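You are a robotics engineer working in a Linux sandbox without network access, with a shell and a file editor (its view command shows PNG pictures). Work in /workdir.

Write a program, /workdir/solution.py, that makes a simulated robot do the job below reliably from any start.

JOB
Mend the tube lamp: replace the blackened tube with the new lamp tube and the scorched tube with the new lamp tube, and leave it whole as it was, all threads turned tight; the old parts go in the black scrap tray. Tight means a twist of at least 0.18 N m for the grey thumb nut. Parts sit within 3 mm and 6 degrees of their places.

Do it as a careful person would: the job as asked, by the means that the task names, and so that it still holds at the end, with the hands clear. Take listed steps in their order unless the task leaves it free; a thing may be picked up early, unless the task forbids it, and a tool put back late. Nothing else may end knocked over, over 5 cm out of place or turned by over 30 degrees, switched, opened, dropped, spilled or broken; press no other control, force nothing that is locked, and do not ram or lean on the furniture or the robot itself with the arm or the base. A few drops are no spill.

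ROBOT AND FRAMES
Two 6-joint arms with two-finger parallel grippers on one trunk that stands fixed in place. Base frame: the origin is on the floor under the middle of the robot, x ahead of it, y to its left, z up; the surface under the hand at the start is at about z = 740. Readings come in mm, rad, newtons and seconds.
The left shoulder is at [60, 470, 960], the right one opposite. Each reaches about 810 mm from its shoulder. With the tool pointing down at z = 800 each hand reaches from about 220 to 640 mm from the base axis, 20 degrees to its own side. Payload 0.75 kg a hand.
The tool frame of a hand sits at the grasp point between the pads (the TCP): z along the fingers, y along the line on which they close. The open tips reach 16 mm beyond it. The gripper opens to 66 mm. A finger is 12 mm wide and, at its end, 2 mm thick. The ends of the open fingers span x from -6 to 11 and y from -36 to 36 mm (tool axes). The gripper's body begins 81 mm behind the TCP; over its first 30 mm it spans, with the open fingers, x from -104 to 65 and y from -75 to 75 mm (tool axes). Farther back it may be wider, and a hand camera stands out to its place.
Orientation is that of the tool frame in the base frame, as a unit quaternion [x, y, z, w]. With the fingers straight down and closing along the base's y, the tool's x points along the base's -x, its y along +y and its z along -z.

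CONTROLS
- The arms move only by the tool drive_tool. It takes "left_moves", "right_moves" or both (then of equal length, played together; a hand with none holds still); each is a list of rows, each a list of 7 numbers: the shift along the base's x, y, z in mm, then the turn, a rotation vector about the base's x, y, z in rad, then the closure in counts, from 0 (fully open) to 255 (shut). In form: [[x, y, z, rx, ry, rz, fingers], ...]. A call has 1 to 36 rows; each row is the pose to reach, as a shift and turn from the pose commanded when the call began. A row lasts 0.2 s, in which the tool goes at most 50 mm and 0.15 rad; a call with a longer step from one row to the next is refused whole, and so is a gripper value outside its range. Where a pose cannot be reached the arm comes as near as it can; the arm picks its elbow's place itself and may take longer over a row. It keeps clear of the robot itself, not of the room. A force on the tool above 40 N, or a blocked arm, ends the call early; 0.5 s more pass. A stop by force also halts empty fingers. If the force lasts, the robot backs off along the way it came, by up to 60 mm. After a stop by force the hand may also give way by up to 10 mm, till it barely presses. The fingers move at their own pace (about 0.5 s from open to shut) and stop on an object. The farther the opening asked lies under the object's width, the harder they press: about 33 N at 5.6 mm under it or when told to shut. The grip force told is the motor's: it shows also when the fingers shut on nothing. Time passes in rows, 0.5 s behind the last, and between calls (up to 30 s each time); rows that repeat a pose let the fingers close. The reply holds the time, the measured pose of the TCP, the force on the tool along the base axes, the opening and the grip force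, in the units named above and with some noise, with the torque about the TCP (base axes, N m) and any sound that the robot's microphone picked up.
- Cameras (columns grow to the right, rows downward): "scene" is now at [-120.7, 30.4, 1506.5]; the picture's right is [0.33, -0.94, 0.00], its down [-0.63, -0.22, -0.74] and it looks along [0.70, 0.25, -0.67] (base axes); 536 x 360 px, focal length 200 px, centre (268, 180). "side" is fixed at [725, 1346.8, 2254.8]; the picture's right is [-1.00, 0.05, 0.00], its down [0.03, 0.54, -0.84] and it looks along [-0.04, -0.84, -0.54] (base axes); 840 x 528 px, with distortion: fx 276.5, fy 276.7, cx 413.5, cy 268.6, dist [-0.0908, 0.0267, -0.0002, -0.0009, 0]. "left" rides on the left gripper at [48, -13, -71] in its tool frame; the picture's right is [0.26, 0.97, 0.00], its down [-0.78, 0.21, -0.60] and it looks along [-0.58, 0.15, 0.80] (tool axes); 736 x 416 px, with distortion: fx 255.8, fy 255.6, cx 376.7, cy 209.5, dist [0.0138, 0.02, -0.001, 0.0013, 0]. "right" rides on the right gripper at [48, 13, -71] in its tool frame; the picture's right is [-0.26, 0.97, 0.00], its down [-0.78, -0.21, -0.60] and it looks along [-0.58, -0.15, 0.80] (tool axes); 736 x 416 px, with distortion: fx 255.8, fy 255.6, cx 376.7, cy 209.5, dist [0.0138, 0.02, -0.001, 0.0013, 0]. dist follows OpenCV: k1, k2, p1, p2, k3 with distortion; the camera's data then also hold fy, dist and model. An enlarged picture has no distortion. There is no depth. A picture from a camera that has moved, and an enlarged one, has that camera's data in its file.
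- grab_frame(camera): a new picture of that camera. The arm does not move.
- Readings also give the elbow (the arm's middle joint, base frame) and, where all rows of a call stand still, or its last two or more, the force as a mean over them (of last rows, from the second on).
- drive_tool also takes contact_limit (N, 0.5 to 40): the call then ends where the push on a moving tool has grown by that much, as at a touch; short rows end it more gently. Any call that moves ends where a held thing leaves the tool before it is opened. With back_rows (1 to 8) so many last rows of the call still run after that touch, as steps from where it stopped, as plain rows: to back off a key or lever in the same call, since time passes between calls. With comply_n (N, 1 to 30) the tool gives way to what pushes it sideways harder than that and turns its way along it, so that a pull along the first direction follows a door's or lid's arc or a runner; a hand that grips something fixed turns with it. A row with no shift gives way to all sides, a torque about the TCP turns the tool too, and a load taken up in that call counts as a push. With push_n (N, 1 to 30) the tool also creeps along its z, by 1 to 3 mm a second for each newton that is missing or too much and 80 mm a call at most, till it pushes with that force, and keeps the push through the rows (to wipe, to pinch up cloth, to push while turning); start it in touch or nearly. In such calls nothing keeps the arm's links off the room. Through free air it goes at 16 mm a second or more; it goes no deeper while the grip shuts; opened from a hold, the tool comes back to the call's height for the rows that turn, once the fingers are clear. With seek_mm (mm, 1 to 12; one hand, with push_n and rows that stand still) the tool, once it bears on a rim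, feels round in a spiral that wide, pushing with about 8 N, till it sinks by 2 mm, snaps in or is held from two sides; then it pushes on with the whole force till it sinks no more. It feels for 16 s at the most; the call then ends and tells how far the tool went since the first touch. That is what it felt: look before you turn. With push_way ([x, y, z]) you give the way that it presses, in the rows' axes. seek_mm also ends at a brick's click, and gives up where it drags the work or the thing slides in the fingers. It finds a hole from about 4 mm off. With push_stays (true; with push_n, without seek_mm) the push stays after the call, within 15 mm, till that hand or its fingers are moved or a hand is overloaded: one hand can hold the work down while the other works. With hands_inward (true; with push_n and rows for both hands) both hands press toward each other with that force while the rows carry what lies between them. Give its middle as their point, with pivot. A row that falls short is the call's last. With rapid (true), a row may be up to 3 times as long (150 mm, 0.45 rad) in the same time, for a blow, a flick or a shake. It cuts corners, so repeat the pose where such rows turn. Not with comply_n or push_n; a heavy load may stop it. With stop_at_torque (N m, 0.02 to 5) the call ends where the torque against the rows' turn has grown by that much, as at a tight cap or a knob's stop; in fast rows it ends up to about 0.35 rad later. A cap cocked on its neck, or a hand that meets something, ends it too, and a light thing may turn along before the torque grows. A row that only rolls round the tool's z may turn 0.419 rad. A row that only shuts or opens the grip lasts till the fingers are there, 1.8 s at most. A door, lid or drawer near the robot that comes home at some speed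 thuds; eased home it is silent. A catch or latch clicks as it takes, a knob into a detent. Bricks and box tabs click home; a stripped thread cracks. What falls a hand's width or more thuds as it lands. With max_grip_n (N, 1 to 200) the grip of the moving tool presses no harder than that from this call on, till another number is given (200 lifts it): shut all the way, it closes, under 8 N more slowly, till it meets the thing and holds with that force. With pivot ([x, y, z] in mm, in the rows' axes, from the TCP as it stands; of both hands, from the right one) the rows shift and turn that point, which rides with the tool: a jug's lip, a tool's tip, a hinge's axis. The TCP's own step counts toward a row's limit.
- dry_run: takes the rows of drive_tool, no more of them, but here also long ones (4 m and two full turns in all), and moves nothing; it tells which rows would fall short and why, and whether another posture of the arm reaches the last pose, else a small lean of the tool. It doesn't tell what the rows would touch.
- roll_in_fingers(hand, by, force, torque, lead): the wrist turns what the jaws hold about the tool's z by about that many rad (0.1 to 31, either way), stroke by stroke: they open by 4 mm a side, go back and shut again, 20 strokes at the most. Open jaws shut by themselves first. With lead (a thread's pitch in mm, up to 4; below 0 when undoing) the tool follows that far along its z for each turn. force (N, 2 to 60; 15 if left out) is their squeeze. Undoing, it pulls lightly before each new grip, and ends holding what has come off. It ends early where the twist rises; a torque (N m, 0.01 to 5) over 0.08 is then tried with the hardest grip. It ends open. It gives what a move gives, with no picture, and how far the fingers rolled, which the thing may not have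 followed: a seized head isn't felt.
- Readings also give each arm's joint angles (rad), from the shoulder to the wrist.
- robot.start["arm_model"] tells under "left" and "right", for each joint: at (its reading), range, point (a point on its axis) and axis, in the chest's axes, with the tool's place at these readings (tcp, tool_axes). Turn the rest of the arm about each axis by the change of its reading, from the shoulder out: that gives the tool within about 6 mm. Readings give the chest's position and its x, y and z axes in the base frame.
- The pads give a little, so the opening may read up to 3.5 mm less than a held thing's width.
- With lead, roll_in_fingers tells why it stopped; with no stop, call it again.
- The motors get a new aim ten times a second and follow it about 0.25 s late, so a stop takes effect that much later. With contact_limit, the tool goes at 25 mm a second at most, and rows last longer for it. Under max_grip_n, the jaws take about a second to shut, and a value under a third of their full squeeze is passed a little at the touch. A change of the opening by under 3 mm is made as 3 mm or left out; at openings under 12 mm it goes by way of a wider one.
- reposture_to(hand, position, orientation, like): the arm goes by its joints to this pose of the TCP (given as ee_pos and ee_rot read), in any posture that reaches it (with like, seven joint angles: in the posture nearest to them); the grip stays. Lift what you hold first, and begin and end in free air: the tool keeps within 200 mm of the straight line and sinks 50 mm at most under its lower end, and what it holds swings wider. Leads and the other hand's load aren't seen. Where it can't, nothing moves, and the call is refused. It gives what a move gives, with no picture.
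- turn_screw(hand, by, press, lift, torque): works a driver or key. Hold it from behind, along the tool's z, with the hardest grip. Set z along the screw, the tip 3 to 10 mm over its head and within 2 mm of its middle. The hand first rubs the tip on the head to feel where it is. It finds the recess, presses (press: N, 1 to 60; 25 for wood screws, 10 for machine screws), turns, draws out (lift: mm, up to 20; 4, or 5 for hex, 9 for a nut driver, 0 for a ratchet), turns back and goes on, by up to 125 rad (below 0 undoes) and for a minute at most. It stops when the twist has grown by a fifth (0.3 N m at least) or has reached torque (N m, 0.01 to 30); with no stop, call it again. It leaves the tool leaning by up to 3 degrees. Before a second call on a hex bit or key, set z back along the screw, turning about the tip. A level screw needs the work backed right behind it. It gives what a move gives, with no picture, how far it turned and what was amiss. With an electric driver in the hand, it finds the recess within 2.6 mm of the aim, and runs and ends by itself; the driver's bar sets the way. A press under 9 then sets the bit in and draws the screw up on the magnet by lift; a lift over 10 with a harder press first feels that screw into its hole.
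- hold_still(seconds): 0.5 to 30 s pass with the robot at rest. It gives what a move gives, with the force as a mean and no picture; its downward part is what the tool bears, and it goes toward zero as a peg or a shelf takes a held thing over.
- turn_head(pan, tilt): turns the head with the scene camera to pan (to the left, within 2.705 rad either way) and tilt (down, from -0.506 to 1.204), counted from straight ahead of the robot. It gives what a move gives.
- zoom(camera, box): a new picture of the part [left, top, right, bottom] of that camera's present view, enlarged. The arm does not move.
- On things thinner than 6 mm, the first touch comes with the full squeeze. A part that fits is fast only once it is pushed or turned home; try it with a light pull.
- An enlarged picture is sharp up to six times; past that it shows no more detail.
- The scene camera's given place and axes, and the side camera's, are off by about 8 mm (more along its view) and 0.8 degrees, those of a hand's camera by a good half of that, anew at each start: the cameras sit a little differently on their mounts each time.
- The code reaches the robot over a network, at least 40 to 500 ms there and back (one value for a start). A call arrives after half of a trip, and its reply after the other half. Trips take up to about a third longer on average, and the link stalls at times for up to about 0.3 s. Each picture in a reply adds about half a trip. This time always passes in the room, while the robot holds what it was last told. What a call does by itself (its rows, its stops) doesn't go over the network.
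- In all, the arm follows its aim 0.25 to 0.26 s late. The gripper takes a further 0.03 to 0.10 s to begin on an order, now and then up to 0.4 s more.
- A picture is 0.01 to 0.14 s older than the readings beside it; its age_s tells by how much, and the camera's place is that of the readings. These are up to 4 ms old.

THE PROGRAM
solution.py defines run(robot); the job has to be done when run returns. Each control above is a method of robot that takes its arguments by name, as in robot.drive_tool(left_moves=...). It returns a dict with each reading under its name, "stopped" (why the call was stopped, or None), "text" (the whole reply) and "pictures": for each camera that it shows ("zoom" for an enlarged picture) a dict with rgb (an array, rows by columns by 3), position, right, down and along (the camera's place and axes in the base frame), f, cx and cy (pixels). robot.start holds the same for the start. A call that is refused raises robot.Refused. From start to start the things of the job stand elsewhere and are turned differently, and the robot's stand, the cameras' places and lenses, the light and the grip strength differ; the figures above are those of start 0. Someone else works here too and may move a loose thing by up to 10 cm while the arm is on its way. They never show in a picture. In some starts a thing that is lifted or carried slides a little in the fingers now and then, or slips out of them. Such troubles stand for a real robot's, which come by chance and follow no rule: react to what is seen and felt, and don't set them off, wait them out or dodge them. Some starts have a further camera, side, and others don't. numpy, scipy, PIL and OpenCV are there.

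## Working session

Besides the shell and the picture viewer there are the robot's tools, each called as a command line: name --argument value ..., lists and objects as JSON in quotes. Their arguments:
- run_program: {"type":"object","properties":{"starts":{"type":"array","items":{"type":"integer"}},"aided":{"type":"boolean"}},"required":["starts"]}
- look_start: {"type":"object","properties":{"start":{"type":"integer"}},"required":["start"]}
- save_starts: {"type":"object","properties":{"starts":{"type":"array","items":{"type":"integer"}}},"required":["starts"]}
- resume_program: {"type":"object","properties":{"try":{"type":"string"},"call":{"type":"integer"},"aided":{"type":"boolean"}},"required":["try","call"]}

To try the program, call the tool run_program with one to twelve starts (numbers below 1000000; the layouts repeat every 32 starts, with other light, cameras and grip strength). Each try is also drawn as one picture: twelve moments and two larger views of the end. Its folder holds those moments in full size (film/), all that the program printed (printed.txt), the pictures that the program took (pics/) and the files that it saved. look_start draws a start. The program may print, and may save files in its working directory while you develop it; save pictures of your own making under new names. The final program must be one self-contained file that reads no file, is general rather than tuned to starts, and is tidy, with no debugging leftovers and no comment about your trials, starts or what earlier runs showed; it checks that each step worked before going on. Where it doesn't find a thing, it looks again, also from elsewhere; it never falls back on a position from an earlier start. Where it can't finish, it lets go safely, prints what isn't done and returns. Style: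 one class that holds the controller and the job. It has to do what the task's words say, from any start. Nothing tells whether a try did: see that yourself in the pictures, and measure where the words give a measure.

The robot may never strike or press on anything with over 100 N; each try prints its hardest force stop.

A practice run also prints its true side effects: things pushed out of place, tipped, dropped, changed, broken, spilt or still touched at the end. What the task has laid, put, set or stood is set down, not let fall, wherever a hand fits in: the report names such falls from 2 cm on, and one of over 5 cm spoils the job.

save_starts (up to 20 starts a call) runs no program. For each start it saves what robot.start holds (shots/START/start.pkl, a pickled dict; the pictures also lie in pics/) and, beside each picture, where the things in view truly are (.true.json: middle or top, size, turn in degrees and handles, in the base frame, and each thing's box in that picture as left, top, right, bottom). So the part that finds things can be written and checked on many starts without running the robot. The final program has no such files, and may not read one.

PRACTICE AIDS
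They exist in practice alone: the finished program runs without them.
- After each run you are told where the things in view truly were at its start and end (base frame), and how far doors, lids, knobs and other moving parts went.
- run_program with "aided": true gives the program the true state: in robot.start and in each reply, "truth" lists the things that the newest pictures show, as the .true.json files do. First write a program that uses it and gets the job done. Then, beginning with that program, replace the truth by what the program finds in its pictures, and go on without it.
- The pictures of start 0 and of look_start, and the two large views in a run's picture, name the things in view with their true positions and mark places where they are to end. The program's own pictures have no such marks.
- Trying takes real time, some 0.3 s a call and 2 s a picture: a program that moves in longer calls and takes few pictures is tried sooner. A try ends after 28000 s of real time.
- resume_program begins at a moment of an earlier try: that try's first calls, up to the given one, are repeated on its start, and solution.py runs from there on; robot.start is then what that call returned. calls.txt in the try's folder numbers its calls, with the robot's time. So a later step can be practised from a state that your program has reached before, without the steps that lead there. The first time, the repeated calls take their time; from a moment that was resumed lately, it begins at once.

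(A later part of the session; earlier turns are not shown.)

run_program --starts '[66,70,82,84,87,93,99,120,132,137,139,157]' --aided true

```text
start 66: the program ran to its end; ended at 1637 s after 792 calls; force stops 0; side effects: none; picture: runs/038_start66/film.png
truly, at the start (base frame, mm): tube lamp middle [378.0, 172.0, 799.0], turned -93.0 degrees; lamp hood middle [345.0, 174.0, 851.0], turned -93.0 degrees; lamp tube middle [398.0, 477.0, 762.0], turned -90.0 degrees; lamp tube middle [398.0, 419.0, 762.0], turned -90.0 degrees; grey thumb nut middle [351.0, 296.0, 855.0], turned -93.0 degrees; grey thumb nut middle [338.0, 52.0, 855.0], turned -93.0 degrees; black scrap tray top [423.0, -295.0, 744.0], turned -120.0 degrees; blue tube tray middle [401.0, 448.0, 752.0], turned -90.0 degrees; tube lamp leaflet middle [680.0, 130.0, 873.0], turned -86.0 degrees; black scrap tray middle [423.0, -295.0, 755.0], turned -120.0 degrees
truly, at the end (base frame, mm): tube lamp middle [368.0, 179.0, 799.0], turned -95.0 degrees; lamp hood middle [336.0, 181.0, 851.0], turned -95.0 degrees; grey thumb nut middle [345.0, 303.0, 855.0], turned 71.0 degrees; grey thumb nut middle [326.0, 60.0, 855.0], turned -70.0 degrees; blackened tube middle [436.0, -272.0, 753.0], turned -120.0 degrees; scorched tube middle [414.0, -314.0, 753.0], turned -120.0 degrees; black scrap tray top [423.0, -295.0, 744.0], turned -120.0 degrees; blue tube tray middle [401.0, 448.0, 752.0], turned -90.0 degrees; black scrap tray middle [423.0, -295.0, 755.0], turned -120.0 degrees

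start 70: the program ran to its end; ended at 1808 s after 823 calls; force stops 0; side effects: none; picture: runs/038_start70/film.png
truly, at the start (base frame, mm): tube lamp middle [410.0, 55.0, 799.0], turned -92.0 degrees; lamp hood middle [378.0, 56.0, 851.0], turned -92.0 degrees; lamp tube middle [425.0, 581.0, 762.0], turned -95.0 degrees; lamp tube middle [419.0, 523.0, 762.0], turned -95.0 degrees; grey thumb nut middle [381.0, 178.0, 855.0], turned -92.0 degrees; grey thumb nut middle [374.0, -66.0, 855.0], turned -92.0 degrees; black scrap tray top [454.0, -285.0, 744.0], turned -119.0 degrees; black scrap tray middle [454.0, -285.0, 755.0], turned -119.0 degrees
truly, at the end (base frame, mm): tube lamp middle [407.0, 48.0, 799.0], turned -94.0 degrees; lamp hood middle [373.0, 51.0, 851.0], turned -94.0 degrees; lamp tube middle [401.0, 124.0, 806.0], turned -94.0 degrees; lamp tube middle [393.0, 24.0, 806.0], turned -94.0 degrees; grey thumb nut middle [383.0, 172.0, 855.0], turned 71.0 degrees; grey thumb nut middle [364.0, -71.0, 855.0], turned 64.0 degrees; blackened tube middle [471.0, -265.0, 753.0], turned 61.0 degrees; scorched tube middle [446.0, -307.0, 753.0], turned -120.0 degrees; black scrap tray top [454.0, -285.0, 744.0], turned -119.0 degrees; blue tube tray middle [425.0, 551.0, 752.0], turned -95.0 degrees; black scrap tray middle [454.0, -285.0, 755.0], turned -119.0 degrees
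truly, parts that move: pink mailer left inner wall turns from 90 (shut) to 0 (open) degrees: 0 at the start, 0 to 0 on the way, 0 at the end

start 82: the program ran to its end; ended at 1658 s after 809 calls; force stops 0; side effects: none; picture: runs/038_start82/film.png
truly, at the start (base frame, mm): tube lamp middle [439.0, 211.0, 799.0], turned -106.0 degrees; lamp hood middle [407.0, 220.0, 851.0], turned -106.0 degrees; lamp tube middle [458.0, 531.0, 762.0], turned -94.0 degrees; lamp tube middle [454.0, 473.0, 762.0], turned -94.0 degrees; grey thumb nut middle [441.0, 338.0, 855.0], turned -106.0 degrees; grey thumb nut middle [374.0, 103.0, 855.0], turned -106.0 degrees; black scrap tray top [393.0, -259.0, 744.0], turned -107.0 degrees; black scrap tray middle [393.0, -259.0, 755.0], turned -107.0 degrees; blue tube tray middle [459.0, 502.0, 752.0], turned -94.0 degrees
truly, at the end (base frame, mm): tube lamp middle [436.0, 205.0, 799.0], turned -110.0 degrees; lamp hood middle [406.0, 217.0, 851.0], turned -110.0 degrees; lamp tube middle [451.0, 280.0, 806.0], turned -110.0 degrees; lamp tube middle [416.0, 186.0, 806.0], turned -110.0 degrees; grey thumb nut middle [447.0, 331.0, 855.0], turned 53.0 degrees; grey thumb nut middle [363.0, 102.0, 855.0], turned -174.0 degrees; blackened tube middle [408.0, -235.0, 753.0], turned -108.0 degrees; scorched tube middle [392.0, -281.0, 753.0], turned -108.0 degrees; black scrap tray top [393.0, -259.0, 744.0], turned -107.0 degrees; blue tube tray middle [459.0, 502.0, 752.0], turned -94.0 degrees; black scrap tray middle [393.0, -259.0, 755.0], turned -107.0 degrees
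truly, parts that move: pink mailer left inner wall turns from 90 (shut) to 0 (open) degrees: 0 at the start, 0 to 0 on the way, 0 at the end

start 84: the program ran to its end; ended at 1622 s after 831 calls; force stops 0; side effects: none; picture: runs/038_start84/film.png
truly, at the start (base frame, mm): tube lamp middle [439.0, 368.0, 799.0], turned -83.0 degrees; lamp hood middle [407.0, 364.0, 851.0], turned -83.0 degrees; lamp tube middle [438.0, 634.0, 762.0], turned -87.0 degrees; lamp tube middle [441.0, 576.0, 762.0], turned -87.0 degrees; grey thumb nut middle [393.0, 485.0, 855.0], turned -83.0 degrees; grey thumb nut middle [421.0, 243.0, 855.0], turned -83.0 degrees; black scrap tray top [448.0, -126.0, 744.0], turned -119.0 degrees; black scrap tray middle [448.0, -126.0, 755.0], turned -119.0 degrees; blue tube tray middle [443.0, 605.0, 752.0], turned -87.0 degrees
truly, at the end (base frame, mm): tube lamp middle [436.0, 366.0, 799.0], turned -86.0 degrees; lamp hood middle [403.0, 364.0, 851.0], turned -85.0 degrees; grey thumb nut middle [394.0, 485.0, 855.0], turned 70.0 degrees; grey thumb nut middle [413.0, 242.0, 855.0], turned 75.0 degrees; blackened tube middle [467.0, -103.0, 753.0], turned 61.0 degrees; scorched tube middle [445.0, -148.0, 753.0], turned 60.0 degrees; black scrap tray top [448.0, -126.0, 744.0], turned -119.0 degrees; blue tube tray middle [443.0, 605.0, 752.0], turned -87.0 degrees

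start 87: the program ran to its end; ended at 1305 s after 635 calls; force stops 0; side effects: none; picture: runs/038_start87/film.png
truly, at the start (base frame, mm): tube lamp middle [474.0, 180.0, 799.0], turned -137.0 degrees; lamp hood middle [451.0, 204.0, 851.0], turned -137.0 degrees; lamp tube middle [447.0, 528.0, 762.0], turned -107.0 degrees; lamp tube middle [430.0, 473.0, 762.0], turned -107.0 degrees; grey thumb nut middle [362.0, 121.0, 855.0], turned -137.0 degrees; black scrap tray top [508.0, -243.0, 744.0], turned -71.0 degrees; blue tube tray middle [442.0, 499.0, 752.0], turned -107.0 degrees; black scrap tray middle [508.0, -243.0, 755.0], turned -71.0 degrees
truly, at the end (base frame, mm): tube lamp middle [467.0, 47.0, 799.0], turned -130.0 degrees; lamp reflector middle [444.0, 72.0, 819.0], turned -130.0 degrees; lamp hood middle [670.0, -382.0, 763.0], turned -160.0 degrees; lamp tube middle [507.0, 111.0, 806.0], turned -130.0 degrees; lamp tube middle [475.0, 73.0, 806.0], turned -130.0 degrees; lamp tube middle [442.0, 35.0, 806.0], turned -130.0 degrees; lamp tube middle [410.0, -4.0, 806.0], turned -130.0 degrees; grey thumb nut middle [319.0, -171.0, 747.0], turned -166.0 degrees; blackened tube middle [504.0, -220.0, 753.0], turned 109.0 degrees; scorched tube middle [513.0, -262.0, 753.0], turned 109.0 degrees; black scrap tray top [508.0, -243.0, 744.0], turned -71.0 degrees; blue tube tray middle [442.0, 499.0, 752.0], turned -107.0 degrees

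start 93: the program ran to its end; ended at 1831 s after 849 calls; force stops 0; side effects: none; picture: runs/038_start93/film.png
truly, at the start (base frame, mm): tube lamp middle [474.0, 156.0, 799.0], turned -56.0 degrees; lamp hood middle [447.0, 137.0, 851.0], turned -56.0 degrees; lamp tube middle [511.0, 474.0, 762.0], turned -102.0 degrees; lamp tube middle [499.0, 418.0, 762.0], turned -102.0 degrees; grey thumb nut middle [379.0, 239.0, 855.0], turned -56.0 degrees; grey thumb nut middle [514.0, 36.0, 855.0], turned -56.0 degrees; black scrap tray top [539.0, -336.0, 744.0], turned -123.0 degrees; blue tube tray middle [509.0, 445.0, 752.0], turned -102.0 degrees
truly, at the end (base frame, mm): tube lamp middle [472.0, 148.0, 799.0], turned -62.0 degrees; lamp hood middle [443.0, 133.0, 851.0], turned -62.0 degrees; lamp tube middle [427.0, 208.0, 806.0], turned -62.0 degrees; lamp tube middle [474.0, 120.0, 806.0], turned -62.0 degrees; grey thumb nut middle [385.0, 240.0, 855.0], turned 73.0 degrees; grey thumb nut middle [500.0, 24.0, 855.0], turned 79.0 degrees; blackened tube middle [552.0, -316.0, 753.0], turned 58.0 degrees; scorched tube middle [526.0, -356.0, 753.0], turned 57.0 degrees; black scrap tray top [539.0, -336.0, 744.0], turned -123.0 degrees; blue tube tray middle [509.0, 445.0, 752.0], turned -102.0 degrees
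truly, parts that move: pink mailer left inner wall turns from 90 (shut) to 0 (open) degrees: 0 at the start, 0 to 0 on the way, 0 at the end

start 99: the program ran to its end; ended at 1388 s after 738 calls; force stops 0; side effects: none; picture: runs/038_start99/film.png
truly, at the start (base frame, mm): tube lamp middle [409.0, -81.0, 799.0], turned -96.0 degrees; lamp hood middle [376.0, -77.0, 851.0], turned -96.0 degrees; lamp tube middle [342.0, 474.0, 762.0], turned -80.0 degrees; lamp tube middle [353.0, 417.0, 762.0], turned -80.0 degrees; grey thumb nut middle [388.0, 44.0, 855.0], turned -96.0 degrees; grey thumb nut middle [364.0, -199.0, 855.0], turned -96.0 degrees; black scrap tray top [473.0, -378.0, 744.0], turned -75.0 degrees; black scrap tray middle [473.0, -378.0, 755.0], turned -75.0 degrees
truly, at the end (base frame, mm): tube lamp middle [423.0, 11.0, 799.0], turned -118.0 degrees; lamp reflector middle [393.0, 27.0, 819.0], turned -118.0 degrees; lamp hood middle [633.0, -198.0, 763.0], turned 150.0 degrees; lamp tube middle [448.0, 82.0, 806.0], turned -118.0 degrees; lamp tube middle [401.0, -6.0, 806.0], turned -118.0 degrees; grey thumb nut middle [394.0, -270.0, 747.0], turned -143.0 degrees; blackened tube middle [464.0, -343.0, 753.0], turned 105.0 degrees; scorched tube middle [476.0, -387.0, 753.0], turned 104.0 degrees; black scrap tray top [472.0, -375.0, 744.0], turned -75.0 degrees; blue tube tray middle [351.0, 446.0, 752.0], turned -80.0 degrees; black scrap tray middle [472.0, -375.0, 755.0], turned -75.0 degrees
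truly, parts that move: pink mailer left inner wall turns from 90 (shut) to 0 (open) degrees: 0 at the start, 0 to 0 on the way, 0 at the end

start 120: the program ran to its end; ended at 1910 s after 1046 calls; force stops 0; side effects: none; picture: runs/038_start120/film.png
truly, at the start (base frame, mm): tube lamp middle [423.0, 81.0, 799.0], turned -81.0 degrees; lamp hood middle [391.0, 76.0, 851.0], turned -81.0 degrees; lamp tube middle [365.0, 480.0, 762.0], turned -89.0 degrees; lamp tube middle [365.0, 422.0, 762.0], turned -89.0 degrees; grey thumb nut middle [371.0, 196.0, 855.0], turned -81.0 degrees; grey thumb nut middle [410.0, -44.0, 855.0], turned -81.0 degrees; black scrap tray top [511.0, -334.0, 744.0], turned -117.0 degrees; black scrap tray middle [511.0, -334.0, 755.0], turned -117.0 degrees; blue tube tray middle [369.0, 451.0, 752.0], turned -89.0 degrees; tube lamp leaflet middle [719.0, 154.0, 873.0], turned -84.0 degrees
truly, at the end (base frame, mm): tube lamp middle [417.0, 82.0, 799.0], turned -80.0 degrees; lamp hood middle [385.0, 76.0, 851.0], turned -80.0 degrees; lamp tube middle [393.0, 154.0, 806.0], turned -80.0 degrees; lamp tube middle [410.0, 55.0, 806.0], turned -80.0 degrees; grey thumb nut middle [363.0, 196.0, 855.0], turned 50.0 degrees; grey thumb nut middle [406.0, -44.0, 855.0], turned 81.0 degrees; blackened tube middle [525.0, -313.0, 753.0], turned 62.0 degrees; scorched tube middle [513.0, -360.0, 753.0], turned 63.0 degrees; black scrap tray top [511.0, -334.0, 744.0], turned -117.0 degrees; blue tube tray middle [369.0, 451.0, 752.0], turned -89.0 degrees; black scrap tray middle [511.0, -334.0, 755.0], turned -117.0 degrees
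truly, parts that move: pink mailer left inner wall turns from 90 (shut) to 0 (open) degrees: 0 at the start, 0 to 0 on the way, 0 at the end

start 132: the program ran to its end; ended at 1915 s after 798 calls; force stops 0; side effects: none; picture: runs/038_start132/film.png
truly, at the start (base frame, mm): tube lamp middle [420.0, 34.0, 799.0], turned -89.0 degrees; lamp hood middle [387.0, 34.0, 851.0], turned -89.0 degrees; lamp tube middle [443.0, 624.0, 762.0], turned -122.0 degrees; lamp tube middle [412.0, 575.0, 762.0], turned -122.0 degrees; grey thumb nut middle [384.0, 156.0, 855.0], turned -89.0 degrees; grey thumb nut middle [389.0, -88.0, 855.0], turned -89.0 degrees; black scrap tray top [484.0, -189.0, 744.0], turned -91.0 degrees; black scrap tray middle [484.0, -189.0, 755.0], turned -91.0 degrees
truly, at the end (base frame, mm): tube lamp middle [422.0, 36.0, 799.0], turned -86.0 degrees; lamp hood middle [389.0, 34.0, 851.0], turned -86.0 degrees; grey thumb nut middle [381.0, 155.0, 855.0], turned 70.0 degrees; grey thumb nut middle [398.0, -88.0, 855.0], turned 61.0 degrees; blackened tube middle [489.0, -165.0, 753.0], turned 89.0 degrees; scorched tube middle [485.0, -216.0, 753.0], turned 89.0 degrees; black scrap tray top [484.0, -189.0, 744.0], turned -91.0 degrees; blue tube tray middle [430.0, 598.0, 752.0], turned -122.0 degrees

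start 137: the program ran to its end; ended at 1688 s after 827 calls; force stops 0; side effects: none; picture: runs/038_start137/film.png
truly, at the start (base frame, mm): tube lamp middle [520.0, 271.0, 799.0], turned -104.0 degrees; lamp hood middle [488.0, 279.0, 851.0], turned -104.0 degrees; lamp tube middle [476.0, 584.0, 762.0], turned -104.0 degrees; lamp tube middle [462.0, 528.0, 762.0], turned -104.0 degrees; grey thumb nut middle [518.0, 397.0, 855.0], turned -104.0 degrees; grey thumb nut middle [458.0, 161.0, 855.0], turned -104.0 degrees; black scrap tray top [575.0, -228.0, 744.0], turned -64.0 degrees; black scrap tray middle [575.0, -228.0, 755.0], turned -64.0 degrees; blue tube tray middle [472.0, 555.0, 752.0], turned -104.0 degrees
truly, at the end (base frame, mm): tube lamp middle [518.0, 270.0, 799.0], turned -107.0 degrees; lamp hood middle [486.0, 281.0, 851.0], turned -107.0 degrees; lamp tube middle [530.0, 345.0, 806.0], turned -107.0 degrees; lamp tube middle [500.0, 250.0, 806.0], turned -107.0 degrees; grey thumb nut middle [523.0, 396.0, 855.0], turned 57.0 degrees; grey thumb nut middle [451.0, 163.0, 855.0], turned 40.0 degrees; blackened tube middle [569.0, -211.0, 753.0], turned 116.0 degrees; scorched tube middle [591.0, -254.0, 753.0], turned 116.0 degrees; black scrap tray top [575.0, -228.0, 744.0], turned -64.0 degrees; blue tube tray middle [472.0, 555.0, 752.0], turned -104.0 degrees
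truly, parts that move: pink mailer left inner wall turns from 90 (shut) to 0 (open) degrees: 0 at the start, 0 to 0 on the way, 0 at the end

start 139: the program ran to its end; ended at 1899 s after 820 calls; force stops 0; side effects: none; picture: runs/038_start139/film.png
truly, at the start (base frame, mm): tube lamp middle [465.0, 119.0, 799.0], turned -142.0 degrees; lamp hood middle [444.0, 145.0, 851.0], turned -142.0 degrees; lamp tube middle [525.0, 524.0, 762.0], turned -104.0 degrees; lamp tube middle [510.0, 468.0, 762.0], turned -104.0 degrees; grey thumb nut middle [541.0, 220.0, 855.0], turned -142.0 degrees; grey thumb nut middle [348.0, 70.0, 855.0], turned -142.0 degrees; black scrap tray top [532.0, -279.0, 744.0], turned -103.0 degrees; black scrap tray middle [532.0, -279.0, 755.0], turned -103.0 degrees
truly, at the end (base frame, mm): tube lamp middle [463.0, 119.0, 799.0], turned -141.0 degrees; lamp hood middle [442.0, 145.0, 851.0], turned -141.0 degrees; lamp tube middle [514.0, 176.0, 806.0], turned -141.0 degrees; lamp tube middle [436.0, 113.0, 806.0], turned -141.0 degrees; grey thumb nut middle [537.0, 222.0, 855.0], turned 22.0 degrees; grey thumb nut middle [347.0, 68.0, 855.0], turned 31.0 degrees; blackened tube middle [541.0, -256.0, 753.0], turned 77.0 degrees; scorched tube middle [532.0, -304.0, 753.0], turned 77.0 degrees; black scrap tray top [532.0, -279.0, 744.0], turned -103.0 degrees; blue tube tray middle [521.0, 495.0, 752.0], turned -104.0 degrees
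truly, parts that move: pink mailer left inner wall turns from 90 (shut) to 0 (open) degrees: 0 at the start, 0 to 0 on the way, 0 at the end

start 157: the program ran to its end; ended at 1657 s after 845 calls; force stops 0; side effects: none; picture: runs/038_start157/film.png
truly, at the start (base frame, mm): tube lamp middle [474.0, 156.0, 799.0], turned -56.0 degrees; lamp hood middle [447.0, 137.0, 851.0], turned -56.0 degrees; lamp tube middle [511.0, 474.0, 762.0], turned -102.0 degrees; lamp tube middle [500.0, 417.0, 762.0], turned -102.0 degrees; grey thumb nut middle [379.0, 239.0, 855.0], turned -56.0 degrees; black scrap tray top [539.0, -336.0, 744.0], turned -123.0 degrees; blue tube tray middle [509.0, 445.0, 752.0], turned -102.0 degrees; black scrap tray middle [539.0, -336.0, 755.0], turned -123.0 degrees
truly, at the end (base frame, mm): tube lamp middle [474.0, 148.0, 799.0], turned -64.0 degrees; lamp hood middle [445.0, 133.0, 851.0], turned -64.0 degrees; lamp tube middle [431.0, 210.0, 806.0], turned -64.0 degrees; lamp tube middle [475.0, 120.0, 806.0], turned -64.0 degrees; grey thumb nut middle [390.0, 242.0, 855.0], turned 79.0 degrees; grey thumb nut middle [499.0, 24.0, 855.0], turned 81.0 degrees; blackened tube middle [551.0, -317.0, 753.0], turned 57.0 degrees; scorched tube middle [526.0, -355.0, 753.0], turned 58.0 degrees; black scrap tray top [539.0, -336.0, 744.0], turned -123.0 degrees; blue tube tray middle [509.0, 445.0, 752.0], turned -102.0 degrees
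truly, parts that move: pink mailer left inner wall turns from 90 (shut) to 0 (open) degrees: 0 at the start, 0 to 0 on the way, 0 at the end
```

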